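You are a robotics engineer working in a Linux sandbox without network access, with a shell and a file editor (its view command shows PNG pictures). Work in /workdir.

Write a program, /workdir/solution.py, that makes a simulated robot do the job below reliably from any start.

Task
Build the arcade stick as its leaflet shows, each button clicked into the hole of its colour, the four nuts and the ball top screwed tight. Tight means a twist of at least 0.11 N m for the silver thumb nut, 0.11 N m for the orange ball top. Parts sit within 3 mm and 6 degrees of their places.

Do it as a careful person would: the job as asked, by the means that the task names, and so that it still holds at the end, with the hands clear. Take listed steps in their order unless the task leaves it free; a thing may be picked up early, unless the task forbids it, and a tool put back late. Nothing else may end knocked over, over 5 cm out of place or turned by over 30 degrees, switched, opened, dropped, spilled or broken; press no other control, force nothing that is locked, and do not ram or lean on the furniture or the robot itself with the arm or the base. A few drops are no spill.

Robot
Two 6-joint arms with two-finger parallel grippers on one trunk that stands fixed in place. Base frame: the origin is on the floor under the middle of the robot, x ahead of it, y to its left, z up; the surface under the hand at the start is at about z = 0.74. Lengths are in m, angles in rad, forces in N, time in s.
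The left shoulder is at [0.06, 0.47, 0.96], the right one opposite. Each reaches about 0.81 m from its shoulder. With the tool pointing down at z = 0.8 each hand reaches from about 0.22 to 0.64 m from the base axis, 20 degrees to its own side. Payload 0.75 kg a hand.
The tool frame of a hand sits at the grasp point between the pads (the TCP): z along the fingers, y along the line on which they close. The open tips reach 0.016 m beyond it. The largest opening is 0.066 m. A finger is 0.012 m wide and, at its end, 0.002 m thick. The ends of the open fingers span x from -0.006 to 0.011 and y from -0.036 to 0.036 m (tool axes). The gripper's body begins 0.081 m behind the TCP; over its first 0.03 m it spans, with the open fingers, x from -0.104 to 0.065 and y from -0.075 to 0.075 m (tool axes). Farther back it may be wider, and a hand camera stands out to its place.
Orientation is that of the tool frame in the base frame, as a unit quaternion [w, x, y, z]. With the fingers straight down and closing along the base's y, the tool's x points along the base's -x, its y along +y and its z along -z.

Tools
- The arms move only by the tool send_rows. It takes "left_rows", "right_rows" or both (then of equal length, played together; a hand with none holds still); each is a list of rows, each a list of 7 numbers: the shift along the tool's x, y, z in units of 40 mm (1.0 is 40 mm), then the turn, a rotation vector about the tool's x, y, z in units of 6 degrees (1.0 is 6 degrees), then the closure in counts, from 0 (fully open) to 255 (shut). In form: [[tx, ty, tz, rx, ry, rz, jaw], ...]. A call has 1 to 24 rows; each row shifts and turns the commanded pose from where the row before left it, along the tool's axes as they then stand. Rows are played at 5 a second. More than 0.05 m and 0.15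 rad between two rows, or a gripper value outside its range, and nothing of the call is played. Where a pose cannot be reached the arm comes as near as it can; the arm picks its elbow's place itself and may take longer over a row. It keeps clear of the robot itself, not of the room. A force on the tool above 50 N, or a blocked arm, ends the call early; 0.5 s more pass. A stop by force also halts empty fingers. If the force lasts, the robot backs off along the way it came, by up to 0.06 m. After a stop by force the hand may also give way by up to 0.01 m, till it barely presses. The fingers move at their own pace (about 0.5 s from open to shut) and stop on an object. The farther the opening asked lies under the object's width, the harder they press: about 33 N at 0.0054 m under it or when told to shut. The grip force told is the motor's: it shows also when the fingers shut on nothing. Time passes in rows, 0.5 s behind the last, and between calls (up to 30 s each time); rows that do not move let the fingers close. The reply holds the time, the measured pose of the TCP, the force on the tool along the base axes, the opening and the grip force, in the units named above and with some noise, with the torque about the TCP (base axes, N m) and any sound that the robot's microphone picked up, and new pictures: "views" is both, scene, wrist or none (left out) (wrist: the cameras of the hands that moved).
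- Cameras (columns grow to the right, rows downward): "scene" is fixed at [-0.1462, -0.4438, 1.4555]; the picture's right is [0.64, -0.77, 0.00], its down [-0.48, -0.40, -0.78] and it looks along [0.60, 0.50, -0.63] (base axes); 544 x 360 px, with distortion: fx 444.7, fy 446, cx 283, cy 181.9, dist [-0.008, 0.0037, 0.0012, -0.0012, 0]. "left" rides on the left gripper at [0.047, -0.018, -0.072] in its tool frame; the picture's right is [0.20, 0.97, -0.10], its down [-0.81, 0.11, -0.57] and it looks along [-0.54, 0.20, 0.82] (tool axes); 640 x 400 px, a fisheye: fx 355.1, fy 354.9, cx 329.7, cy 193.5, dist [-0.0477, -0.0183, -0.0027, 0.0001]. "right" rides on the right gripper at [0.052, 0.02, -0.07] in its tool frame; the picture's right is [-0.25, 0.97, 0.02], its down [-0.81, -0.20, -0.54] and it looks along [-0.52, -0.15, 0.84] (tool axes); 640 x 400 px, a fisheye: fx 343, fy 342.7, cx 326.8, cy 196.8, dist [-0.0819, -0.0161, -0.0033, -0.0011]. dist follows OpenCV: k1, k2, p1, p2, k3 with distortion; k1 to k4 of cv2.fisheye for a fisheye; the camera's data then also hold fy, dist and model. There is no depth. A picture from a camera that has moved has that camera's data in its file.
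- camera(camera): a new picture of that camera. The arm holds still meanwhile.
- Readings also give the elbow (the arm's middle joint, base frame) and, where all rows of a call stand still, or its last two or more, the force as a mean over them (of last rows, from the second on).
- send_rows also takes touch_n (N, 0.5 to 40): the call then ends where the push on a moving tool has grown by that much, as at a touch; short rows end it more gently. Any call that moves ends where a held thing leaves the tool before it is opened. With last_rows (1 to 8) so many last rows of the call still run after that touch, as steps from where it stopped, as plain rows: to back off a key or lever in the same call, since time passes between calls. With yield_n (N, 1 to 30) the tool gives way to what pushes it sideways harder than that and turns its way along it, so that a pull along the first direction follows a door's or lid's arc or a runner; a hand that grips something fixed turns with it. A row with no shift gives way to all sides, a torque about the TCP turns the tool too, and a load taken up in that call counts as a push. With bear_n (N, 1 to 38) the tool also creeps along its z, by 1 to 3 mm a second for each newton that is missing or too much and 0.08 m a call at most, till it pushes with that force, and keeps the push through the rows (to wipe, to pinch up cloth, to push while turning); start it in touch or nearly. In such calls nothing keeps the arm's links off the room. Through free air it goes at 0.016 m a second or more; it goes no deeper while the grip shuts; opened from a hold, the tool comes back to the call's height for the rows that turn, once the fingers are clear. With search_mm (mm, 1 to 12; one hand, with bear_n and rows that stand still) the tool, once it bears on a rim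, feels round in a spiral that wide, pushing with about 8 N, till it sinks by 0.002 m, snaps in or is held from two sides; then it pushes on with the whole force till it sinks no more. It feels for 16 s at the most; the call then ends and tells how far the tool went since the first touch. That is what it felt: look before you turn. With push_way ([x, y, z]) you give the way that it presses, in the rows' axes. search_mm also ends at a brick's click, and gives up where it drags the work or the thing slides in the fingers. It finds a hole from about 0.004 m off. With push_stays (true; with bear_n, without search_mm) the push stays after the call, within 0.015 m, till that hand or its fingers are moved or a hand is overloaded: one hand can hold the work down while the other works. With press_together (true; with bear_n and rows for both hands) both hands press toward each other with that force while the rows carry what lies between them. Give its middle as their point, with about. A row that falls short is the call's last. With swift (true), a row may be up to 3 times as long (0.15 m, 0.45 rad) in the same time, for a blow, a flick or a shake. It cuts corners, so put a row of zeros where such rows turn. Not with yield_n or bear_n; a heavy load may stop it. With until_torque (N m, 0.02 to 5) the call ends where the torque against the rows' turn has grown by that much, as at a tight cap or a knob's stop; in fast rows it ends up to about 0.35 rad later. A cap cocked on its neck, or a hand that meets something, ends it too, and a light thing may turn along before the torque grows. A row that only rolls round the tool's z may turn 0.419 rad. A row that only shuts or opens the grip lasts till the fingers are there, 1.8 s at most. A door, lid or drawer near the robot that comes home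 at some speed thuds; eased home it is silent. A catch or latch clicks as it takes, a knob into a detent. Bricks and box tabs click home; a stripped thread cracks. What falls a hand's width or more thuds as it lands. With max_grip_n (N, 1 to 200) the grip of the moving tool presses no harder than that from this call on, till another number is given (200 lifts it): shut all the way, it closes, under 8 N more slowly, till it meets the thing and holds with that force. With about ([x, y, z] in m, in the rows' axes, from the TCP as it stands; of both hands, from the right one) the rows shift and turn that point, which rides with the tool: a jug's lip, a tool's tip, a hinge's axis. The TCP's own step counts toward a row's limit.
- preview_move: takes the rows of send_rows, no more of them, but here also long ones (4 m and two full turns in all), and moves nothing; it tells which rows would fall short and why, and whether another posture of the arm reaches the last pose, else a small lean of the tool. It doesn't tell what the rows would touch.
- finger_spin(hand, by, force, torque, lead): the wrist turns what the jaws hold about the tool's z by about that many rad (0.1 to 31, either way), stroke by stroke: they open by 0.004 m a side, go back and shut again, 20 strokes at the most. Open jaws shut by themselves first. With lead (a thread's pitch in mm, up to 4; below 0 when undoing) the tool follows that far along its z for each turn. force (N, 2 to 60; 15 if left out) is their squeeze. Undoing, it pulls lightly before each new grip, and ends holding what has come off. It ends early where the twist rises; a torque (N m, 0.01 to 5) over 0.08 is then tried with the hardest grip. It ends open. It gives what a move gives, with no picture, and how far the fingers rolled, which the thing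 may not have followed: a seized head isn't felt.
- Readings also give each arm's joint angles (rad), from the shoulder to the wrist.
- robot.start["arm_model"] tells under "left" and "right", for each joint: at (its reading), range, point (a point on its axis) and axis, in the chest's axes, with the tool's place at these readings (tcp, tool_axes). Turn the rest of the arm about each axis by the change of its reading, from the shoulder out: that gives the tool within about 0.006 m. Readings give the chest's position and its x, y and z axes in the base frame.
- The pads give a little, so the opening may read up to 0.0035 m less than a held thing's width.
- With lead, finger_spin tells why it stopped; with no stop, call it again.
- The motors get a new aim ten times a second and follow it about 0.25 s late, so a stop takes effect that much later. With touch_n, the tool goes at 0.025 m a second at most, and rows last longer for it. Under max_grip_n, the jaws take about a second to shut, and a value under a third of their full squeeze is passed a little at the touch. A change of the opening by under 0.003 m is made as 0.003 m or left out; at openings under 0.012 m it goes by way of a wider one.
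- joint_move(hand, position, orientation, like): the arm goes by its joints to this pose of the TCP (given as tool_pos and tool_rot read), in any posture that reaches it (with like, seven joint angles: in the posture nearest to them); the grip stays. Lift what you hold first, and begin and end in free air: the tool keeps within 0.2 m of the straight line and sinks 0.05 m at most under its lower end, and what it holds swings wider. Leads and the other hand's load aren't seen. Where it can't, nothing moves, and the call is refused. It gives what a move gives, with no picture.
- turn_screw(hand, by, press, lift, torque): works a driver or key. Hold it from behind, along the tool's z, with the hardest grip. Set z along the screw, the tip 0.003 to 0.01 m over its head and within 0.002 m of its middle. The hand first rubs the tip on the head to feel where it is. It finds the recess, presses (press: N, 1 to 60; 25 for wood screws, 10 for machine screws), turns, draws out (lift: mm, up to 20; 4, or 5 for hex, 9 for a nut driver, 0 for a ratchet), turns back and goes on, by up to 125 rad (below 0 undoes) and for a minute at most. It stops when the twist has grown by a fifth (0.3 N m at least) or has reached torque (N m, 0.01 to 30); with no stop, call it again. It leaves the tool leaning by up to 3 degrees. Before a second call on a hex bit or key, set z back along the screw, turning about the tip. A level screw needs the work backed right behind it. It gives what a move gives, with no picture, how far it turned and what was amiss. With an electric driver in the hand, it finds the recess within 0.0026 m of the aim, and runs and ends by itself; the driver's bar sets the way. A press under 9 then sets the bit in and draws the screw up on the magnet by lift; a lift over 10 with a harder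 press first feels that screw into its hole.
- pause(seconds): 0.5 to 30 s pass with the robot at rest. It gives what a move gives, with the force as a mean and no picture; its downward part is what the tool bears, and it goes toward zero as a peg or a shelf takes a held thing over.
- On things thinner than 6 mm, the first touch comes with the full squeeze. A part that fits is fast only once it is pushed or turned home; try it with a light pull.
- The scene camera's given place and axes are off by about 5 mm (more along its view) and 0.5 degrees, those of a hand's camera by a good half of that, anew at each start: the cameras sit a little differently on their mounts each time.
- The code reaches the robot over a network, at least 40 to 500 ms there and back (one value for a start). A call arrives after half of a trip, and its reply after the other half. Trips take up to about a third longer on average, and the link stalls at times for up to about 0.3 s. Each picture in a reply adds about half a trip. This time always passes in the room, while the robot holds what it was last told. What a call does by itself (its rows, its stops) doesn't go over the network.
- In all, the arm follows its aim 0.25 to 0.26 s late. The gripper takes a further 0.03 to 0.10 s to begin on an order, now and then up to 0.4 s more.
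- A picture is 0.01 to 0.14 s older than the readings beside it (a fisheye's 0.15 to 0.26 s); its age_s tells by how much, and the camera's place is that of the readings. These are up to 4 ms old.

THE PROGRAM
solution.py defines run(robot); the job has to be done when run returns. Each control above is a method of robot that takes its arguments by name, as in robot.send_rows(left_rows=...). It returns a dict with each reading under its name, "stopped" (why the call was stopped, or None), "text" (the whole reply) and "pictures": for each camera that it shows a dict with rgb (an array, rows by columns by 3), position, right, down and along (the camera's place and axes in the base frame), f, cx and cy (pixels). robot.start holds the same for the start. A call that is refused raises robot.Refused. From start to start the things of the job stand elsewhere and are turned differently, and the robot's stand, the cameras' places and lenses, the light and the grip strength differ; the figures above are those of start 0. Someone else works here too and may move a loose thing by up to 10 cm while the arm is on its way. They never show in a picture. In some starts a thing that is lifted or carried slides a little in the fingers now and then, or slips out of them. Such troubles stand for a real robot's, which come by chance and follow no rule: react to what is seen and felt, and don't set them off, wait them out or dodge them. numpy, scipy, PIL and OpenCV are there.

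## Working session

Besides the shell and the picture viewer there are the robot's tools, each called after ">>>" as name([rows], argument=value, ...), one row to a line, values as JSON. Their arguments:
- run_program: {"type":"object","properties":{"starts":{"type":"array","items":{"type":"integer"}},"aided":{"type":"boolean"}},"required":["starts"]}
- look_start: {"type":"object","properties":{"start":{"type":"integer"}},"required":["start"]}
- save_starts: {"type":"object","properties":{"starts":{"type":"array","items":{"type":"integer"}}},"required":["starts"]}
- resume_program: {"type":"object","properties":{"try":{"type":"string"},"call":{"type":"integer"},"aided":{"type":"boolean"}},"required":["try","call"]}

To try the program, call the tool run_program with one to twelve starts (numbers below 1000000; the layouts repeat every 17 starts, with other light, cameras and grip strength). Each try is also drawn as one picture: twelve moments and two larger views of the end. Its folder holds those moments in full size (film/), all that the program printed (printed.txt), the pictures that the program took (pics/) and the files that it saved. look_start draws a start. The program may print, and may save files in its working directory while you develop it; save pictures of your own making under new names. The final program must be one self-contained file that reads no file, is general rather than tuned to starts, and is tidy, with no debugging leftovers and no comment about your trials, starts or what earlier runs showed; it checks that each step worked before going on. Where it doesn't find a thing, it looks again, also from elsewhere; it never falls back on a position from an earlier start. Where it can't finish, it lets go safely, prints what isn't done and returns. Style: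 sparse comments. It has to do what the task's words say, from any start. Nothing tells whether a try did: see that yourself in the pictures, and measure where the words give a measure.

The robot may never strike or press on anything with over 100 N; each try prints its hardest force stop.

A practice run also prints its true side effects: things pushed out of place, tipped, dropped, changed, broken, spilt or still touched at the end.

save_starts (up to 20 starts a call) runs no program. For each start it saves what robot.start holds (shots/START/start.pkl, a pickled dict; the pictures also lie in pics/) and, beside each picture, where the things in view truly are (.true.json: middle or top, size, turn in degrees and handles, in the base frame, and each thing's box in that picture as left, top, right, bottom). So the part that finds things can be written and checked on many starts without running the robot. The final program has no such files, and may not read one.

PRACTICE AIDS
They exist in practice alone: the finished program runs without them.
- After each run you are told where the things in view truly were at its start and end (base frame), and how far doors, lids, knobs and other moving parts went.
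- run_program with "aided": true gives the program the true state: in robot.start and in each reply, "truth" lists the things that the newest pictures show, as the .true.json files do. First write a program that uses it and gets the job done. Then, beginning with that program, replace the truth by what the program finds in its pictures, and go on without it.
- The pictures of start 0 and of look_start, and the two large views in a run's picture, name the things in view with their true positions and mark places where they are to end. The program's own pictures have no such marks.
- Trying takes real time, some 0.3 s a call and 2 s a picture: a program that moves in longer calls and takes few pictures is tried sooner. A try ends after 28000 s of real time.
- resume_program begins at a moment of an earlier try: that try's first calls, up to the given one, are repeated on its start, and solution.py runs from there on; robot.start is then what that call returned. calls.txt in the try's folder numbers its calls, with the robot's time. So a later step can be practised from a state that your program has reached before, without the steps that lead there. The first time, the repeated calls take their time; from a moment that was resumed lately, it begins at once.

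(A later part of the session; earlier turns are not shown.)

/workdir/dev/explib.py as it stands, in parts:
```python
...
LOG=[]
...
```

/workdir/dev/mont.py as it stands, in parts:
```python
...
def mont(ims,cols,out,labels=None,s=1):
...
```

>>> run_program(starts=[102,103,104,105], aided=true)

```text
start 102: the program ran to its end; ended at 59 s after 28 calls; force stops 0; side effects: none; picture: runs/008_start102/film.png
truly, at the start (base frame, m): encoder board middle [0.571, -0.243, 0.762], turned 83.0 degrees; lever unit middle [0.647, -0.029, 0.789], turned -78.0 degrees; control panel middle [0.512, 0.344, 0.763], turned -5.0 degrees; shaft sleeve middle [0.394, 0.003, 0.764], turned 1.0 degrees; dust washer middle [0.368, 0.063, 0.757], turned -110.0 degrees; silver thumb nut middle [0.356, 0.27, 0.755], turned 30.0 degrees; silver thumb nut middle [0.312, -0.096, 0.755], turned -94.0 degrees; silver thumb nut middle [0.414, 0.096, 0.755], turned 57.0 degrees; silver thumb nut middle [0.396, 0.18, 0.755], turned -134.0 degrees; red arcade button middle [0.509, -0.362, 0.754], turned -25.0 degrees; red arcade button middle [0.43, -0.105, 0.762], turned -9.0 degrees; yellow arcade button middle [0.338, 0.166, 0.762], turned 128.0 degrees; yellow arcade button middle [0.41, -0.347, 0.754], turned 73.0 degrees; green arcade button middle [0.404, -0.063, 0.762], turned 76.0 degrees; green arcade button middle [0.307, -0.198, 0.762], turned -104.0 degrees; blue arcade button middle [0.45, -0.168, 0.762], turned 100.0 degrees
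truly, at the end (base frame, m): encoder board middle [0.571, -0.243, 0.762], turned 83.0 degrees; lever unit middle [0.647, -0.029, 0.789], turned -78.0 degrees; control panel middle [0.512, 0.344, 0.763], turned -5.0 degrees; shaft sleeve middle [0.394, 0.003, 0.764], turned 1.0 degrees; dust washer middle [0.368, 0.063, 0.757], turned -110.0 degrees; silver thumb nut middle [0.356, 0.27, 0.755], turned 30.0 degrees; silver thumb nut middle [0.312, -0.096, 0.755], turned -94.0 degrees; silver thumb nut middle [0.414, 0.096, 0.755], turned 57.0 degrees; silver thumb nut middle [0.396, 0.18, 0.755], turned -134.0 degrees; red arcade button middle [0.509, -0.362, 0.754], turned -25.0 degrees; red arcade button middle [0.43, -0.105, 0.762], turned -9.0 degrees; yellow arcade button middle [0.338, 0.166, 0.762], turned 128.0 degrees; yellow arcade button middle [0.41, -0.347, 0.754], turned 73.0 degrees; green arcade button middle [0.404, -0.063, 0.762], turned 76.0 degrees; green arcade button middle [0.307, -0.198, 0.762], turned -104.0 degrees; blue arcade button middle [0.45, -0.168, 0.762], turned 100.0 degrees
58.789758920669556

start 103: the program ran to its end; ended at 56 s after 28 calls; force stops 0; side effects: none; picture: runs/008_start103/film.png
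truly, at the start (base frame, m): encoder board middle [0.553, -0.33, 0.757], turned -103.0 degrees; lever unit middle [0.589, -0.221, 0.783], turned -108.0 degrees; control panel middle [0.574, 0.232, 0.758], turned -16.0 degrees; shaft sleeve middle [0.404, 0.216, 0.759], turned -120.0 degrees; dust washer middle [0.401, -0.008, 0.752], turned 86.0 degrees; silver thumb nut middle [0.424, -0.049, 0.75], turned -53.0 degrees; silver thumb nut middle [0.359, 0.019, 0.75], turned -129.0 degrees; silver thumb nut middle [0.526, 0.14, 0.75], turned -103.0 degrees; silver thumb nut middle [0.442, 0.053, 0.75], turned 101.0 degrees; red arcade button middle [0.322, -0.157, 0.757], turned -58.0 degrees; red arcade button middle [0.491, -0.357, 0.757], turned -33.0 degrees; yellow arcade button middle [0.416, -0.191, 0.757], turned 102.0 degrees; yellow arcade button middle [0.372, -0.315, 0.757], turned -177.0 degrees; green arcade button middle [0.439, -0.439, 0.749], turned -61.0 degrees; green arcade button middle [0.318, -0.401, 0.749], turned -21.0 degrees; blue arcade button middle [0.511, -0.21, 0.757], turned 138.0 degrees
truly, at the end (base frame, m): encoder board middle [0.553, -0.33, 0.757], turned -103.0 degrees; lever unit middle [0.589, -0.221, 0.783], turned -108.0 degrees; control panel middle [0.574, 0.232, 0.758], turned -16.0 degrees; shaft sleeve middle [0.404, 0.216, 0.759], turned -120.0 degrees; dust washer middle [0.401, -0.008, 0.752], turned 86.0 degrees; silver thumb nut middle [0.424, -0.049, 0.75], turned -53.0 degrees; silver thumb nut middle [0.359, 0.019, 0.75], turned -129.0 degrees; silver thumb nut middle [0.526, 0.14, 0.75], turned -103.0 degrees; silver thumb nut middle [0.442, 0.053, 0.75], turned 101.0 degrees; red arcade button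 middle [0.322, -0.157, 0.757], turned -58.0 degrees; red arcade button middle [0.491, -0.357, 0.757], turned -33.0 degrees; yellow arcade button middle [0.416, -0.191, 0.757], turned 102.0 degrees; yellow arcade button middle [0.372, -0.315, 0.757], turned -177.0 degrees; green arcade button middle [0.439, -0.439, 0.749], turned -61.0 degrees; green arcade button middle [0.318, -0.401, 0.749], turned -21.0 degrees; blue arcade button middle [0.511, -0.21, 0.757], turned 138.0 degrees
57.04469966888428

start 104: the program ran to its end; ended at 54 s after 28 calls; force stops 0; side effects: none; picture: runs/008_start104/film.png
truly, at the start (base frame, m): encoder board middle [0.546, -0.125, 0.752], turned -89.0 degrees; lever unit middle [0.617, -0.15, 0.779], turned -62.0 degrees; control panel middle [0.429, 0.424, 0.754], turned 2.0 degrees; shaft sleeve middle [0.469, 0.032, 0.754], turned -132.0 degrees; dust washer middle [0.316, 0.148, 0.748], turned -118.0 degrees; silver thumb nut middle [0.268, 0.354, 0.746], turned 44.0 degrees; silver thumb nut middle [0.323, 0.197, 0.746], turned -133.0 degrees; silver thumb nut middle [0.358, 0.236, 0.746], turned -114.0 degrees; silver thumb nut middle [0.35, 0.178, 0.746], turned 84.0 degrees; red arcade button middle [0.52, -0.204, 0.745], turned -169.0 degrees; red arcade button middle [0.4, 0.009, 0.753], turned -163.0 degrees; yellow arcade button middle [0.339, 0.068, 0.753], turned -70.0 degrees; yellow arcade button middle [0.368, -0.055, 0.753], turned -29.0 degrees; green arcade button middle [0.312, 0.022, 0.753], turned -5.0 degrees; green arcade button middle [0.456, -0.143, 0.753], turned 80.0 degrees; blue arcade button middle [0.41, -0.275, 0.745], turned 142.0 degrees
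truly, at the end (base frame, m): encoder board middle [0.546, -0.125, 0.752], turned -89.0 degrees; lever unit middle [0.617, -0.15, 0.779], turned -62.0 degrees; control panel middle [0.429, 0.424, 0.754], turned 2.0 degrees; shaft sleeve middle [0.469, 0.032, 0.754], turned -132.0 degrees; dust washer middle [0.316, 0.148, 0.748], turned -118.0 degrees; silver thumb nut middle [0.268, 0.354, 0.746], turned 44.0 degrees; silver thumb nut middle [0.323, 0.197, 0.746], turned -133.0 degrees; silver thumb nut middle [0.358, 0.236, 0.746], turned -114.0 degrees; silver thumb nut middle [0.35, 0.178, 0.746], turned 84.0 degrees; red arcade button middle [0.52, -0.204, 0.745], turned -169.0 degrees; red arcade button middle [0.4, 0.009, 0.753], turned -163.0 degrees; yellow arcade button middle [0.339, 0.068, 0.753], turned -70.0 degrees; yellow arcade button middle [0.368, -0.055, 0.753], turned -29.0 degrees; green arcade button middle [0.312, 0.022, 0.753], turned -5.0 degrees; green arcade button middle [0.456, -0.143, 0.753], turned 80.0 degrees; blue arcade button middle [0.41, -0.275, 0.745], turned 142.0 degrees
55.56377100944519

start 105: the program ran to its end; ended at 58 s after 28 calls; force stops 0; side effects: none; picture: runs/008_start105/film.png
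truly, at the start (base frame, m): encoder board middle [0.552, -0.181, 0.75], turned -135.0 degrees; lever unit middle [0.642, 0.069, 0.776], turned 112.0 degrees; control panel middle [0.521, 0.374, 0.752], turned 173.0 degrees; shaft sleeve middle [0.293, -0.042, 0.745], turned -6.0 degrees; dust washer middle [0.379, 0.121, 0.746], turned -109.0 degrees; silver thumb nut middle [0.318, 0.142, 0.738], turned -96.0 degrees; silver thumb nut middle [0.332, 0.306, 0.737], turned -150.0 degrees; silver thumb nut middle [0.462, 0.282, 0.744], turned -35.0 degrees; silver thumb nut middle [0.413, 0.142, 0.744], turned 166.0 degrees; red arcade button middle [0.5, -0.297, 0.743], turned 167.0 degrees; red arcade button middle [0.332, -0.032, 0.751], turned -50.0 degrees; yellow arcade button middle [0.396, -0.034, 0.751], turned 180.0 degrees; yellow arcade button middle [0.469, -0.142, 0.751], turned -156.0 degrees; green arcade button middle [0.301, -0.151, 0.751], turned 11.0 degrees; green arcade button middle [0.325, -0.262, 0.743], turned 74.0 degrees; blue arcade button middle [0.355, -0.241, 0.744], turned 176.0 degrees
truly, at the end (base frame, m): encoder board middle [0.552, -0.181, 0.75], turned -135.0 degrees; lever unit middle [0.642, 0.069, 0.776], turned 112.0 degrees; control panel middle [0.521, 0.374, 0.752], turned 173.0 degrees; shaft sleeve middle [0.293, -0.042, 0.745], turned -6.0 degrees; dust washer middle [0.379, 0.121, 0.746], turned -109.0 degrees; silver thumb nut middle [0.318, 0.142, 0.738], turned -96.0 degrees; silver thumb nut middle [0.332, 0.306, 0.737], turned -150.0 degrees; silver thumb nut middle [0.462, 0.282, 0.744], turned -35.0 degrees; silver thumb nut middle [0.413, 0.142, 0.744], turned 166.0 degrees; red arcade button middle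 [0.5, -0.297, 0.743], turned 167.0 degrees; red arcade button middle [0.332, -0.032, 0.751], turned -50.0 degrees; yellow arcade button middle [0.396, -0.034, 0.751], turned 180.0 degrees; yellow arcade button middle [0.469, -0.142, 0.751], turned -156.0 degrees; green arcade button middle [0.301, -0.151, 0.751], turned 11.0 degrees; green arcade button middle [0.325, -0.262, 0.743], turned 74.0 degrees; blue arcade button middle [0.355, -0.241, 0.744], turned 176.0 degrees
57.81899309158325
```

>>> run_program(starts=[106,107,108,109,110,111,112,113,114,115,117,118], aided=true)

```text
start 106: the program ran to its end; ended at 55 s after 28 calls; force stops 0; side effects: none; picture: runs/009_start106/film.png
truly, at the start (base frame, m): encoder board middle [0.483, -0.201, 0.755], turned 104.0 degrees; lever unit middle [0.536, -0.105, 0.781], turned 92.0 degrees; control panel middle [0.521, 0.336, 0.757], turned 176.0 degrees; shaft sleeve middle [0.322, -0.048, 0.757], turned 112.0 degrees; dust washer middle [0.35, 0.106, 0.751], turned -101.0 degrees; silver thumb nut middle [0.338, 0.215, 0.749], turned -63.0 degrees; silver thumb nut middle [0.293, 0.034, 0.749], turned -14.0 degrees; silver thumb nut middle [0.409, 0.221, 0.749], turned 106.0 degrees; silver thumb nut middle [0.38, 0.158, 0.749], turned -107.0 degrees; red arcade button middle [0.361, -0.054, 0.756], turned -108.0 degrees; red arcade button middle [0.387, -0.118, 0.756], turned 23.0 degrees; yellow arcade button middle [0.353, -0.172, 0.756], turned 44.0 degrees; yellow arcade button middle [0.482, -0.298, 0.748], turned 114.0 degrees; green arcade button middle [0.304, -0.26, 0.748], turned -9.0 degrees; green arcade button middle [0.365, -0.316, 0.748], turned 138.0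 degrees; blue arcade button middle [0.361, 0.045, 0.756], turned 146.0 degrees
truly, at the end (base frame, m): encoder board middle [0.483, -0.201, 0.755], turned 104.0 degrees; lever unit middle [0.536, -0.105, 0.781], turned 92.0 degrees; control panel middle [0.521, 0.336, 0.757], turned 176.0 degrees; shaft sleeve middle [0.322, -0.048, 0.757], turned 112.0 degrees; dust washer middle [0.35, 0.106, 0.751], turned -101.0 degrees; silver thumb nut middle [0.338, 0.215, 0.749], turned -63.0 degrees; silver thumb nut middle [0.293, 0.034, 0.749], turned -14.0 degrees; silver thumb nut middle [0.409, 0.221, 0.749], turned 106.0 degrees; silver thumb nut middle [0.38, 0.158, 0.749], turned -107.0 degrees; red arcade button middle [0.361, -0.054, 0.756], turned -108.0 degrees; red arcade button middle [0.387, -0.118, 0.756], turned 23.0 degrees; yellow arcade button middle [0.353, -0.172, 0.756], turned 44.0 degrees; yellow arcade button middle [0.482, -0.298, 0.748], turned 114.0 degrees; green arcade button middle [0.304, -0.26, 0.748], turned -9.0 degrees; green arcade button middle [0.365, -0.316, 0.748], turned 138.0 degrees; blue arcade button middle [0.361, 0.045, 0.756], turned 146.0 degrees
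52.82945775985718

start 107: the program ran to its end; ended at 63 s after 28 calls; force stops 0; side effects: none; picture: runs/009_start107/film.png
truly, at the start (base frame, m): encoder board middle [0.519, -0.206, 0.761], turned -101.0 degrees; lever unit middle [0.624, 0.03, 0.789], turned -129.0 degrees; control panel middle [0.525, 0.379, 0.763], turned 149.0 degrees; shaft sleeve middle [0.36, -0.006, 0.763], turned -3.0 degrees; dust washer middle [0.351, 0.122, 0.756], turned 86.0 degrees; silver thumb nut middle [0.374, 0.17, 0.754], turned 138.0 degrees; silver thumb nut middle [0.334, 0.285, 0.754], turned 28.0 degrees; silver thumb nut middle [0.413, 0.282, 0.754], turned -178.0 degrees; silver thumb nut middle [0.381, 0.254, 0.754], turned 81.0 degrees; red arcade button middle [0.466, -0.194, 0.762], turned 97.0 degrees; red arcade button middle [0.324, 0.215, 0.762], turned 141.0 degrees; yellow arcade button middle [0.305, 0.071, 0.762], turned -134.0 degrees; yellow arcade button middle [0.298, -0.194, 0.762], turned -85.0 degrees; green arcade button middle [0.47, -0.262, 0.762], turned 150.0 degrees; green arcade button middle [0.404, -0.243, 0.762], turned 147.0 degrees; blue arcade button middle [0.238, -0.201, 0.762], turned 115.0 degrees
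truly, at the end (base frame, m): encoder board middle [0.519, -0.206, 0.761], turned -101.0 degrees; lever unit middle [0.624, 0.03, 0.789], turned -129.0 degrees; control panel middle [0.525, 0.379, 0.763], turned 149.0 degrees; shaft sleeve middle [0.36, -0.006, 0.763], turned -3.0 degrees; dust washer middle [0.351, 0.122, 0.756], turned 86.0 degrees; silver thumb nut middle [0.374, 0.17, 0.754], turned 138.0 degrees; silver thumb nut middle [0.334, 0.285, 0.754], turned 28.0 degrees; silver thumb nut middle [0.413, 0.282, 0.754], turned -178.0 degrees; silver thumb nut middle [0.381, 0.254, 0.754], turned 81.0 degrees; red arcade button middle [0.466, -0.194, 0.762], turned 97.0 degrees; red arcade button middle [0.324, 0.215, 0.762], turned 141.0 degrees; yellow arcade button middle [0.305, 0.071, 0.762], turned -134.0 degrees; yellow arcade button middle [0.298, -0.194, 0.762], turned -85.0 degrees; green arcade button middle [0.47, -0.262, 0.762], turned 150.0 degrees; green arcade button middle [0.404, -0.243, 0.762], turned 147.0 degrees; blue arcade button middle [0.238, -0.201, 0.762], turned 115.0 degrees
57.208927631378174

start 108: the program ran to its end; ended at 61 s after 28 calls; force stops 0; side effects: none; picture: runs/009_start108/film.png
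truly, at the start (base frame, m): encoder board middle [0.568, -0.278, 0.765], turned 70.0 degrees; lever unit middle [0.626, -0.151, 0.792], turned 128.0 degrees; control panel middle [0.52, 0.302, 0.767], turned 5.0 degrees; shaft sleeve middle [0.352, 0.267, 0.768], turned -55.0 degrees; dust washer middle [0.372, 0.038, 0.761], turned 75.0 degrees; silver thumb nut middle [0.342, 0.064, 0.759], turned -5.0 degrees; silver thumb nut middle [0.338, 0.181, 0.759], turned 134.0 degrees; silver thumb nut middle [0.499, 0.199, 0.759], turned -34.0 degrees; silver thumb nut middle [0.426, 0.112, 0.759], turned 142.0 degrees; red arcade button middle [0.488, -0.105, 0.766], turned 152.0 degrees; red arcade button middle [0.404, -0.14, 0.766], turned -69.0 degrees; yellow arcade button middle [0.303, -0.245, 0.766], turned -19.0 degrees; yellow arcade button middle [0.456, -0.365, 0.758], turned 31.0 degrees; green arcade button middle [0.286, -0.32, 0.758], turned 92.0 degrees; green arcade button middle [0.596, -0.373, 0.759], turned -16.0 degrees; blue arcade button middle [0.63, -0.236, 0.766], turned -137.0 degrees
truly, at the end (base frame, m): encoder board middle [0.568, -0.278, 0.765], turned 70.0 degrees; lever unit middle [0.626, -0.151, 0.792], turned 128.0 degrees; control panel middle [0.52, 0.302, 0.767], turned 5.0 degrees; shaft sleeve middle [0.352, 0.267, 0.768], turned -55.0 degrees; dust washer middle [0.372, 0.038, 0.761], turned 75.0 degrees; silver thumb nut middle [0.342, 0.064, 0.759], turned -5.0 degrees; silver thumb nut middle [0.338, 0.181, 0.759], turned 134.0 degrees; silver thumb nut middle [0.426, 0.112, 0.759], turned 142.0 degrees; red arcade button middle [0.488, -0.105, 0.766], turned 152.0 degrees; red arcade button middle [0.404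, -0.14, 0.766], turned -69.0 degrees; yellow arcade button middle [0.303, -0.245, 0.766], turned -19.0 degrees; yellow arcade button middle [0.456, -0.365, 0.758], turned 31.0 degrees; green arcade button middle [0.286, -0.32, 0.758], turned 92.0 degrees; green arcade button middle [0.596, -0.373, 0.759], turned -16.0 degrees; blue arcade button middle [0.63, -0.236, 0.766], turned -137.0 degrees; blue arcade button middle [0.34, -0.14, 0.766], turned 113.0 degrees
47.23571801185608

start 109: the program ran to its end; ended at 59 s after 28 calls; force stops 0; side effects: none; picture: runs/009_start109/film.png
truly, at the start (base frame, m): encoder board middle [0.542, -0.242, 0.771], turned -88.0 degrees; lever unit middle [0.585, -0.123, 0.798], turned -168.0 degrees; control panel middle [0.417, 0.321, 0.772], turned -180.0 degrees; shaft sleeve middle [0.317, -0.018, 0.773], turned 0.0 degrees; dust washer middle [0.308, 0.037, 0.766], turned -94.0 degrees; silver thumb nut middle [0.265, 0.131, 0.764], turned 76.0 degrees; silver thumb nut middle [0.266, 0.284, 0.764], turned 55.0 degrees; silver thumb nut middle [0.356, 0.077, 0.764], turned 20.0 degrees; silver thumb nut middle [0.353, 0.199, 0.764], turned 9.0 degrees; red arcade button middle [0.42, -0.291, 0.771], turned -2.0 degrees; red arcade button middle [0.271, 0.176, 0.771], turned -37.0 degrees; yellow arcade button middle [0.313, -0.142, 0.771], turned -132.0 degrees; yellow arcade button middle [0.445, -0.232, 0.771], turned -125.0 degrees; green arcade button middle [0.338, -0.262, 0.771], turned -109.0 degrees; green arcade button middle [0.34, -0.071, 0.771], turned -113.0 degrees; blue arcade button middle [0.279, -0.194, 0.771], turned 92.0 degrees
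truly, at the end (base frame, m): encoder board middle [0.542, -0.242, 0.771], turned -88.0 degrees; lever unit middle [0.585, -0.123, 0.798], turned -168.0 degrees; control panel middle [0.417, 0.321, 0.772], turned -180.0 degrees; shaft sleeve middle [0.317, -0.018, 0.773], turned 0.0 degrees; dust washer middle [0.308, 0.037, 0.766], turned -94.0 degrees; silver thumb nut middle [0.265, 0.131, 0.764], turned 76.0 degrees; silver thumb nut middle [0.266, 0.284, 0.764], turned 55.0 degrees; silver thumb nut middle [0.356, 0.077, 0.764], turned 20.0 degrees; silver thumb nut middle [0.353, 0.199, 0.764], turned 9.0 degrees; red arcade button middle [0.42, -0.291, 0.771], turned -2.0 degrees; red arcade button middle [0.271, 0.176, 0.771], turned -37.0 degrees; yellow arcade button middle [0.313, -0.142, 0.771], turned -132.0 degrees; yellow arcade button middle [0.445, -0.232, 0.771], turned -125.0 degrees; green arcade button middle [0.338, -0.262, 0.771], turned -109.0 degrees; green arcade button middle [0.34, -0.071, 0.771], turned -113.0 degrees; blue arcade button middle [0.279, -0.194, 0.771], turned 92.0 degrees
53.347216844558716

start 110: the program ran to its end; ended at 57 s after 28 calls; force stops 0; side effects: none; picture: runs/009_start110/film.png
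truly, at the start (base frame, m): encoder board middle [0.537, -0.293, 0.763], turned -94.0 degrees; lever unit middle [0.59, -0.177, 0.79], turned 95.0 degrees; control panel middle [0.471, 0.296, 0.764], turned -4.0 degrees; shaft sleeve middle [0.299, 0.22, 0.765], turned 3.0 degrees; dust washer middle [0.333, 0.013, 0.758], turned -121.0 degrees; silver thumb nut middle [0.35, 0.133, 0.756], turned -124.0 degrees; silver thumb nut middle [0.277, -0.129, 0.756], turned -53.0 degrees; silver thumb nut middle [0.377, 0.163, 0.756], turned -8.0 degrees; silver thumb nut middle [0.371, 0.04, 0.756], turned -4.0 degrees; red arcade button middle [0.314, -0.175, 0.763], turned 156.0 degrees; red arcade button middle [0.37, -0.11, 0.763], turned -138.0 degrees; yellow arcade button middle [0.28, -0.267, 0.763], turned 81.0 degrees; yellow arcade button middle [0.581, -0.33, 0.763], turned -77.0 degrees; green arcade button middle [0.425, -0.126, 0.763], turned 154.0 degrees; green arcade button middle [0.487, -0.348, 0.763], turned 38.0 degrees; blue arcade button middle [0.343, -0.333, 0.763], turned -96.0 degrees
truly, at the end (base frame, m): encoder board middle [0.537, -0.293, 0.763], turned -94.0 degrees; lever unit middle [0.59, -0.177, 0.79], turned 95.0 degrees; control panel middle [0.471, 0.296, 0.764], turned -4.0 degrees; shaft sleeve middle [0.299, 0.22, 0.765], turned 3.0 degrees; dust washer middle [0.333, 0.013, 0.758], turned -121.0 degrees; silver thumb nut middle [0.35, 0.133, 0.756], turned -124.0 degrees; silver thumb nut middle [0.277, -0.129, 0.756], turned -53.0 degrees; silver thumb nut middle [0.377, 0.163, 0.756], turned -8.0 degrees; silver thumb nut middle [0.371, 0.04, 0.756], turned -4.0 degrees; red arcade button middle [0.314, -0.175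, 0.763], turned 156.0 degrees; red arcade button middle [0.37, -0.11, 0.763], turned -138.0 degrees; yellow arcade button middle [0.28, -0.267, 0.763], turned 81.0 degrees; yellow arcade button middle [0.581, -0.33, 0.763], turned -77.0 degrees; green arcade button middle [0.425, -0.126, 0.763], turned 154.0 degrees; green arcade button middle [0.487, -0.348, 0.763], turned 38.0 degrees; blue arcade button middle [0.343, -0.333, 0.763], turned -96.0 degrees
54.06957983970642

start 111: the program ran to its end; ended at 54 s after 28 calls; force stops 0; side effects: none; picture: runs/009_start111/film.png
truly, at the start (base frame, m): encoder board middle [0.572, -0.205, 0.757], turned -60.0 degrees; lever unit middle [0.562, -0.077, 0.783], turned 87.0 degrees; control panel middle [0.592, 0.346, 0.758], turned -12.0 degrees; shaft sleeve middle [0.4, 0.2, 0.759], turned -148.0 degrees; dust washer middle [0.414, 0.104, 0.752], turned -107.0 degrees; silver thumb nut middle [0.435, 0.329, 0.75], turned -81.0 degrees; silver thumb nut middle [0.47, 0.253, 0.75], turned 42.0 degrees; silver thumb nut middle [0.467, 0.18, 0.75], turned -113.0 degrees; silver thumb nut middle [0.476, 0.213, 0.75], turned 81.0 degrees; red arcade button middle [0.494, -0.265, 0.757], turned -6.0 degrees; red arcade button middle [0.341, -0.046, 0.757], turned -84.0 degrees; yellow arcade button middle [0.417, -0.122, 0.757], turned -127.0 degrees; yellow arcade button middle [0.317, -0.115, 0.757], turned 40.0 degrees; green arcade button middle [0.329, -0.251, 0.75], turned 146.0 degrees; green arcade button middle [0.439, -0.081, 0.757], turned -29.0 degrees; blue arcade button middle [0.39, 0.057, 0.757], turned -83.0 degrees
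truly, at the end (base frame, m): encoder board middle [0.572, -0.205, 0.757], turned -60.0 degrees; lever unit middle [0.562, -0.077, 0.783], turned 87.0 degrees; control panel middle [0.592, 0.346, 0.758], turned -12.0 degrees; shaft sleeve middle [0.4, 0.2, 0.759], turned -148.0 degrees; dust washer middle [0.414, 0.104, 0.752], turned -107.0 degrees; silver thumb nut middle [0.435, 0.329, 0.75], turned -81.0 degrees; silver thumb nut middle [0.47, 0.253, 0.75], turned 42.0 degrees; silver thumb nut middle [0.467, 0.18, 0.75], turned -113.0 degrees; silver thumb nut middle [0.476, 0.213, 0.75], turned 81.0 degrees; red arcade button middle [0.494, -0.265, 0.757], turned -6.0 degrees; red arcade button middle [0.341, -0.046, 0.757], turned -84.0 degrees; yellow arcade button middle [0.417, -0.122, 0.757], turned -127.0 degrees; yellow arcade button middle [0.317, -0.115, 0.757], turned 40.0 degrees; green arcade button middle [0.329, -0.251, 0.75], turned 146.0 degrees; green arcade button middle [0.439, -0.081, 0.757], turned -29.0 degrees; blue arcade button middle [0.39, 0.057, 0.757], turned -83.0 degrees
44.41451668739319

start 112: the program ran to its end; ended at 56 s after 28 calls; force stops 0; side effects: none; picture: runs/009_start112/film.png
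truly, at the start (base frame, m): encoder board middle [0.569, -0.179, 0.758], turned -83.0 degrees; lever unit middle [0.578, 0.112, 0.784], turned 102.0 degrees; control panel middle [0.399, 0.355, 0.759], turned -162.0 degrees; shaft sleeve middle [0.275, 0.191, 0.76], turned -44.0 degrees; dust washer middle [0.315, 0.072, 0.753], turned 103.0 degrees; silver thumb nut middle [0.264, 0.217, 0.751], turned 49.0 degrees; silver thumb nut middle [0.27, 0.094, 0.751], turned 57.0 degrees; silver thumb nut middle [0.295, 0.239, 0.751], turned 56.0 degrees; silver thumb nut middle [0.325, 0.173, 0.751], turned 131.0 degrees; red arcade button middle [0.345, -0.222, 0.758], turned -81.0 degrees; red arcade button middle [0.293, 0.148, 0.758], turned -65.0 degrees; yellow arcade button middle [0.598, -0.079, 0.758], turned -88.0 degrees; yellow arcade button middle [0.412, -0.219, 0.758], turned -146.0 degrees; green arcade button middle [0.532, -0.228, 0.758], turned 147.0 degrees; green arcade button middle [0.445, -0.045, 0.758], turned -167.0 degrees; blue arcade button middle [0.333, -0.054, 0.758], turned 112.0 degrees
truly, at the end (base frame, m): encoder board middle [0.569, -0.179, 0.758], turned -83.0 degrees; lever unit middle [0.578, 0.112, 0.784], turned 102.0 degrees; control panel middle [0.399, 0.355, 0.759], turned -162.0 degrees; dust washer middle [0.315, 0.072, 0.753], turned 103.0 degrees; silver thumb nut middle [0.264, 0.217, 0.751], turned 49.0 degrees; silver thumb nut middle [0.295, 0.239, 0.751], turned 56.0 degrees; silver thumb nut middle [0.325, 0.173, 0.751], turned 131.0 degrees; red arcade button middle [0.345, -0.222, 0.758], turned -81.0 degrees; red arcade button middle [0.293, 0.148, 0.758], turned -65.0 degrees; yellow arcade button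 middle [0.598, -0.079, 0.758], turned -88.0 degrees; yellow arcade button middle [0.412, -0.219, 0.758], turned -146.0 degrees; green arcade button middle [0.532, -0.228, 0.758], turned 147.0 degrees; green arcade button middle [0.445, -0.045, 0.758], turned -167.0 degrees; blue arcade button middle [0.333, -0.054, 0.758], turned 112.0 degrees; blue arcade button middle [0.4, -0.078, 0.758], turned -83.0 degrees; small start button middle [0.475, -0.299, 0.749], turned 4.0 degrees
44.298086643218994

start 113: the program ran to its end; ended at 58 s after 28 calls; force stops 0; side effects: none; picture: runs/009_start113/film.png
truly, at the start (base frame, m): encoder board middle [0.569, -0.017, 0.753], turned -83.0 degrees; lever unit middle [0.596, 0.076, 0.779], turned 91.0 degrees; control panel middle [0.404, 0.506, 0.755], turned 10.0 degrees; shaft sleeve middle [0.263, 0.165, 0.739], turned 95.0 degrees; dust washer middle [0.328, 0.225, 0.749], turned 95.0 degrees; silver thumb nut middle [0.277, 0.373, 0.747], turned -161.0 degrees; silver thumb nut middle [0.299, 0.201, 0.747], turned -101.0 degrees; silver thumb nut middle [0.315, 0.375, 0.747], turned -89.0 degrees; silver thumb nut middle [0.341, 0.345, 0.747], turned -173.0 degrees; red arcade button middle [0.282, -0.058, 0.748], turned 96.0 degrees; red arcade button middle [0.4, 0.051, 0.754], turned -133.0 degrees; yellow arcade button middle [0.334, 0.299, 0.754], turned -1.0 degrees; yellow arcade button middle [0.473, -0.037, 0.754], turned -155.0 degrees; green arcade button middle [0.385, -0.119, 0.746], turned -155.0 degrees; green arcade button middle [0.499, -0.112, 0.748], turned -24.0 degrees; blue arcade button middle [0.636, -0.106, 0.746], turned -100.0 degrees
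truly, at the end (base frame, m): encoder board middle [0.569, -0.017, 0.753], turned -83.0 degrees; lever unit middle [0.596, 0.076, 0.779], turned 91.0 degrees; control panel middle [0.404, 0.506, 0.755], turned 10.0 degrees; shaft sleeve middle [0.263, 0.165, 0.739], turned 95.0 degrees; dust washer middle [0.328, 0.225, 0.749], turned 95.0 degrees; silver thumb nut middle [0.277, 0.373, 0.747], turned -161.0 degrees; silver thumb nut middle [0.299, 0.201, 0.747], turned -101.0 degrees; silver thumb nut middle [0.315, 0.375, 0.747], turned -89.0 degrees; silver thumb nut middle [0.341, 0.345, 0.747], turned -173.0 degrees; red arcade button middle [0.282, -0.058, 0.748], turned 96.0 degrees; red arcade button middle [0.4, 0.051, 0.754], turned -133.0 degrees; yellow arcade button middle [0.334, 0.299, 0.754], turned -1.0 degrees; yellow arcade button middle [0.473, -0.037, 0.754], turned -155.0 degrees; green arcade button middle [0.385, -0.119, 0.746], turned -155.0 degrees; green arcade button middle [0.499, -0.112, 0.748], turned -24.0 degrees; blue arcade button middle [0.636, -0.106, 0.746], turned -100.0 degrees
54.054901123046875

start 114: the program ran to its end; ended at 61 s after 28 calls; force stops 0; side effects: none; picture: runs/009_start114/film.png
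truly, at the start (base frame, m): encoder board middle [0.546, -0.156, 0.751], turned 141.0 degrees; lever unit middle [0.618, 0.128, 0.778], turned 22.0 degrees; control panel middle [0.475, 0.399, 0.753], turned -1.0 degrees; shaft sleeve middle [0.326, 0.293, 0.753], turned -112.0 degrees; dust washer middle [0.342, 0.127, 0.747], turned 68.0 degrees; silver thumb nut middle [0.305, 0.205, 0.745], turned 75.0 degrees; silver thumb nut middle [0.306, 0.287, 0.745], turned 176.0 degrees; silver thumb nut middle [0.389, 0.292, 0.745], turned 10.0 degrees; silver thumb nut middle [0.372, 0.191, 0.745], turned 100.0 degrees; red arcade button middle [0.35, 0.018, 0.752], turned 96.0 degrees; red arcade button middle [0.287, -0.045, 0.752], turned -160.0 degrees; yellow arcade button middle [0.381, -0.058, 0.752], turned -25.0 degrees; yellow arcade button middle [0.409, -0.007, 0.752], turned 107.0 degrees; green arcade button middle [0.454, -0.084, 0.752], turned -5.0 degrees; green arcade button middle [0.296, 0.043, 0.752], turned 129.0 degrees; blue arcade button middle [0.364, -0.194, 0.752], turned -173.0 degrees
truly, at the end (base frame, m): encoder board middle [0.546, -0.156, 0.751], turned 141.0 degrees; lever unit middle [0.618, 0.128, 0.778], turned 22.0 degrees; control panel middle [0.475, 0.399, 0.753], turned -1.0 degrees; shaft sleeve middle [0.326, 0.293, 0.753], turned -112.0 degrees; dust washer middle [0.342, 0.127, 0.747], turned 68.0 degrees; silver thumb nut middle [0.305, 0.205, 0.745], turned 75.0 degrees; silver thumb nut middle [0.306, 0.287, 0.745], turned 176.0 degrees; silver thumb nut middle [0.389, 0.292, 0.745], turned 10.0 degrees; silver thumb nut middle [0.372, 0.191, 0.745], turned 100.0 degrees; red arcade button middle [0.35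, 0.018, 0.752], turned 96.0 degrees; red arcade button middle [0.287, -0.045, 0.752], turned -160.0 degrees; yellow arcade button middle [0.381, -0.058, 0.752], turned -25.0 degrees; yellow arcade button middle [0.409, -0.007, 0.752], turned 107.0 degrees; green arcade button middle [0.454, -0.084, 0.752], turned -5.0 degrees; green arcade button middle [0.296, 0.043, 0.752], turned 129.0 degrees; blue arcade button middle [0.364, -0.194, 0.752], turned -173.0 degrees
53.90960454940796

start 115: the program ran to its end; ended at 58 s after 28 calls; force stops 0; side effects: none; picture: runs/009_start115/film.png
truly, at the start (base frame, m): encoder board middle [0.538, -0.313, 0.758], turned -104.0 degrees; lever unit middle [0.644, -0.13, 0.784], turned -21.0 degrees; control panel middle [0.573, 0.239, 0.759], turned 160.0 degrees; shaft sleeve middle [0.324, -0.104, 0.76], turned 63.0 degrees; dust washer middle [0.394, 0.002, 0.753], turned -111.0 degrees; silver thumb nut middle [0.384, 0.109, 0.752], turned 146.0 degrees; silver thumb nut middle [0.357, 0.01, 0.752], turned -67.0 degrees; silver thumb nut middle [0.506, 0.147, 0.752], turned -44.0 degrees; silver thumb nut middle [0.428, 0.091, 0.752], turned -123.0 degrees; red arcade button middle [0.469, -0.408, 0.751], turned -106.0 degrees; red arcade button middle [0.375, -0.205, 0.758], turned -151.0 degrees; yellow arcade button middle [0.302, -0.166, 0.758], turned 35.0 degrees; yellow arcade button middle [0.421, -0.38, 0.751], turned -8.0 degrees; green arcade button middle [0.343, -0.358, 0.751], turned 66.0 degrees; green arcade button middle [0.262, -0.375, 0.751], turned 18.0 degrees; blue arcade button middle [0.301, -0.219, 0.758], turned -171.0 degrees
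truly, at the end (base frame, m): encoder board middle [0.538, -0.313, 0.758], turned -104.0 degrees; lever unit middle [0.644, -0.13, 0.784], turned -21.0 degrees; control panel middle [0.573, 0.239, 0.759], turned 160.0 degrees; shaft sleeve middle [0.324, -0.104, 0.76], turned 63.0 degrees; dust washer middle [0.394, 0.002, 0.753], turned -111.0 degrees; silver thumb nut middle [0.384, 0.109, 0.752], turned 146.0 degrees; silver thumb nut middle [0.357, 0.01, 0.752], turned -67.0 degrees; silver thumb nut middle [0.506, 0.147, 0.752], turned -44.0 degrees; silver thumb nut middle [0.428, 0.091, 0.752], turned -123.0 degrees; red arcade button middle [0.469, -0.408, 0.751], turned -106.0 degrees; red arcade button middle [0.375, -0.205, 0.758], turned -151.0 degrees; yellow arcade button middle [0.302, -0.166, 0.758], turned 35.0 degrees; yellow arcade button middle [0.421, -0.38, 0.751], turned -8.0 degrees; green arcade button middle [0.343, -0.358, 0.751], turned 66.0 degrees; green arcade button middle [0.262, -0.375, 0.751], turned 18.0 degrees; blue arcade button middle [0.301, -0.219, 0.758], turned -171.0 degrees
47.21520519256592

start 117: the program ran to its end; ended at 64 s after 28 calls; force stops 0; side effects: none; picture: runs/009_start117/film.png
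truly, at the start (base frame, m): encoder board middle [0.54, -0.304, 0.758], turned -99.0 degrees; lever unit middle [0.627, -0.083, 0.784], turned 84.0 degrees; control panel middle [0.527, 0.253, 0.759], turned -12.0 degrees; shaft sleeve middle [0.293, -0.024, 0.743], turned 79.0 degrees; dust washer middle [0.367, 0.003, 0.753], turned 86.0 degrees; silver thumb nut middle [0.373, 0.129, 0.751], turned -27.0 degrees; silver thumb nut middle [0.332, 0.096, 0.751], turned 42.0 degrees; silver thumb nut middle [0.399, 0.151, 0.751], turned 94.0 degrees; silver thumb nut middle [0.408, 0.096, 0.751], turned 9.0 degrees; red arcade button middle [0.617, -0.236, 0.758], turned -89.0 degrees; red arcade button middle [0.391, -0.189, 0.758], turned 86.0 degrees; yellow arcade button middle [0.346, -0.125, 0.758], turned -4.0 degrees; yellow arcade button middle [0.435, -0.177, 0.758], turned -143.0 degrees; green arcade button middle [0.324, -0.39, 0.75], turned 59.0 degrees; green arcade button middle [0.388, -0.252, 0.758], turned 0.0 degrees; blue arcade button middle [0.469, -0.327, 0.758], turned -121.0 degrees
truly, at the end (base frame, m): encoder board middle [0.54, -0.304, 0.758], turned -99.0 degrees; lever unit middle [0.627, -0.083, 0.784], turned 84.0 degrees; control panel middle [0.527, 0.253, 0.759], turned -12.0 degrees; shaft sleeve middle [0.293, -0.024, 0.743], turned 79.0 degrees; dust washer middle [0.367, 0.003, 0.753], turned 86.0 degrees; silver thumb nut middle [0.373, 0.129, 0.751], turned -27.0 degrees; silver thumb nut middle [0.332, 0.096, 0.751], turned 42.0 degrees; silver thumb nut middle [0.399, 0.151, 0.751], turned 94.0 degrees; silver thumb nut middle [0.408, 0.096, 0.751], turned 9.0 degrees; red arcade button middle [0.617, -0.236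, 0.758], turned -89.0 degrees; red arcade button middle [0.391, -0.189, 0.758], turned 86.0 degrees; yellow arcade button middle [0.346, -0.125, 0.758], turned -4.0 degrees; yellow arcade button middle [0.435, -0.177, 0.758], turned -143.0 degrees; green arcade button middle [0.324, -0.39, 0.75], turned 59.0 degrees; green arcade button middle [0.388, -0.252, 0.758], turned 0.0 degrees; blue arcade button middle [0.469, -0.327, 0.758], turned -121.0 degrees
56.42278504371643

start 118: the program ran to its end; ended at 67 s after 28 calls; force stops 0; side effects: none; picture: runs/009_start118/film.png
truly, at the start (base frame, m): encoder board middle [0.628, -0.147, 0.753], turned 82.0 degrees; lever unit middle [0.654, 0.0, 0.78], turned -107.0 degrees; control panel middle [0.49, 0.407, 0.755], turned 24.0 degrees; shaft sleeve middle [0.344, 0.026, 0.755], turned 121.0 degrees; dust washer middle [0.38, 0.123, 0.748], turned -110.0 degrees; silver thumb nut middle [0.349, 0.228, 0.746], turned -105.0 degrees; silver thumb nut middle [0.343, 0.136, 0.746], turned 106.0 degrees; silver thumb nut middle [0.41, 0.275, 0.746], turned 28.0 degrees; silver thumb nut middle [0.412, 0.179, 0.746], turned -44.0 degrees; red arcade button middle [0.502, -0.206, 0.753], turned 38.0 degrees; red arcade button middle [0.454, -0.053, 0.753], turned 23.0 degrees; yellow arcade button middle [0.664, -0.084, 0.753], turned 47.0 degrees; yellow arcade button middle [0.349, -0.105, 0.753], turned -96.0 degrees; green arcade button middle [0.347, -0.011, 0.753], turned -170.0 degrees; green arcade button middle [0.685, -0.206, 0.753], turned -35.0 degrees; blue arcade button middle [0.393, -0.216, 0.753], turned 32.0 degrees
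truly, at the end (base frame, m): encoder board middle [0.628, -0.147, 0.753], turned 82.0 degrees; lever unit middle [0.654, 0.0, 0.78], turned -107.0 degrees; control panel middle [0.49, 0.407, 0.755], turned 24.0 degrees; shaft sleeve middle [0.344, 0.026, 0.755], turned 121.0 degrees; dust washer middle [0.38, 0.123, 0.748], turned -110.0 degrees; silver thumb nut middle [0.349, 0.228, 0.746], turned -105.0 degrees; silver thumb nut middle [0.343, 0.136, 0.746], turned 106.0 degrees; silver thumb nut middle [0.41, 0.275, 0.746], turned 28.0 degrees; silver thumb nut middle [0.412, 0.179, 0.746], turned -44.0 degrees; red arcade button middle [0.502, -0.206, 0.753], turned 38.0 degrees; red arcade button middle [0.454, -0.053, 0.753], turned 23.0 degrees; yellow arcade button middle [0.664, -0.084, 0.753], turned 47.0 degrees; yellow arcade button middle [0.349, -0.105, 0.753], turned -96.0 degrees; green arcade button middle [0.347, -0.011, 0.753], turned -170.0 degrees; green arcade button middle [0.685, -0.206, 0.753], turned -35.0 degrees; blue arcade button middle [0.393, -0.216, 0.753], turned 32.0 degrees
59.369638442993164
```

```bash
cd /workdir
cd dev; python3 -c "
import pickle,glob;from mont import *
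ims=[];lab=[]
for f in ('../runs/008_start105/log.pkl',):
  S,L=pickle.load(open(f,'rb'))
  for l in L[:2]: print(l['r']['clock'],np.round((l['r'][l['h']+'_tool_pos']-l['cp'])*1000,1),l['r']['text'].split('\n')[-3:])
  L=[l for l in L if l['r']['pictures']]
  ims+=[l['r']['pictures'][l['h']]['rgb'] for l in L]
mont(ims[:25],5,'../v/b.png',list(range(25)),.6)
"
```

```text
1.8 [ 0.2 -1.5 -3.5] ['right_elbow: [0.16, -0.3802, 1.2351]', 'chest position: [-0.0, -0.0, 0.9599]', 'chest axes: [[1.0, 0.0001, 0.0], [-0.0001, 1.0, 0.0], [0.0, 0.0, 1.0]]']
3.3 [ 0.6  1.1 -5. ] ['right_elbow: [0.073, -0.4618, 1.265]', 'chest position: [-0.0, -0.0, 0.9599]', 'chest axes: [[1.0, 0.0, 0.0], [0.0, 1.0, 0.0], [0.0, 0.0, 1.0]]']
```

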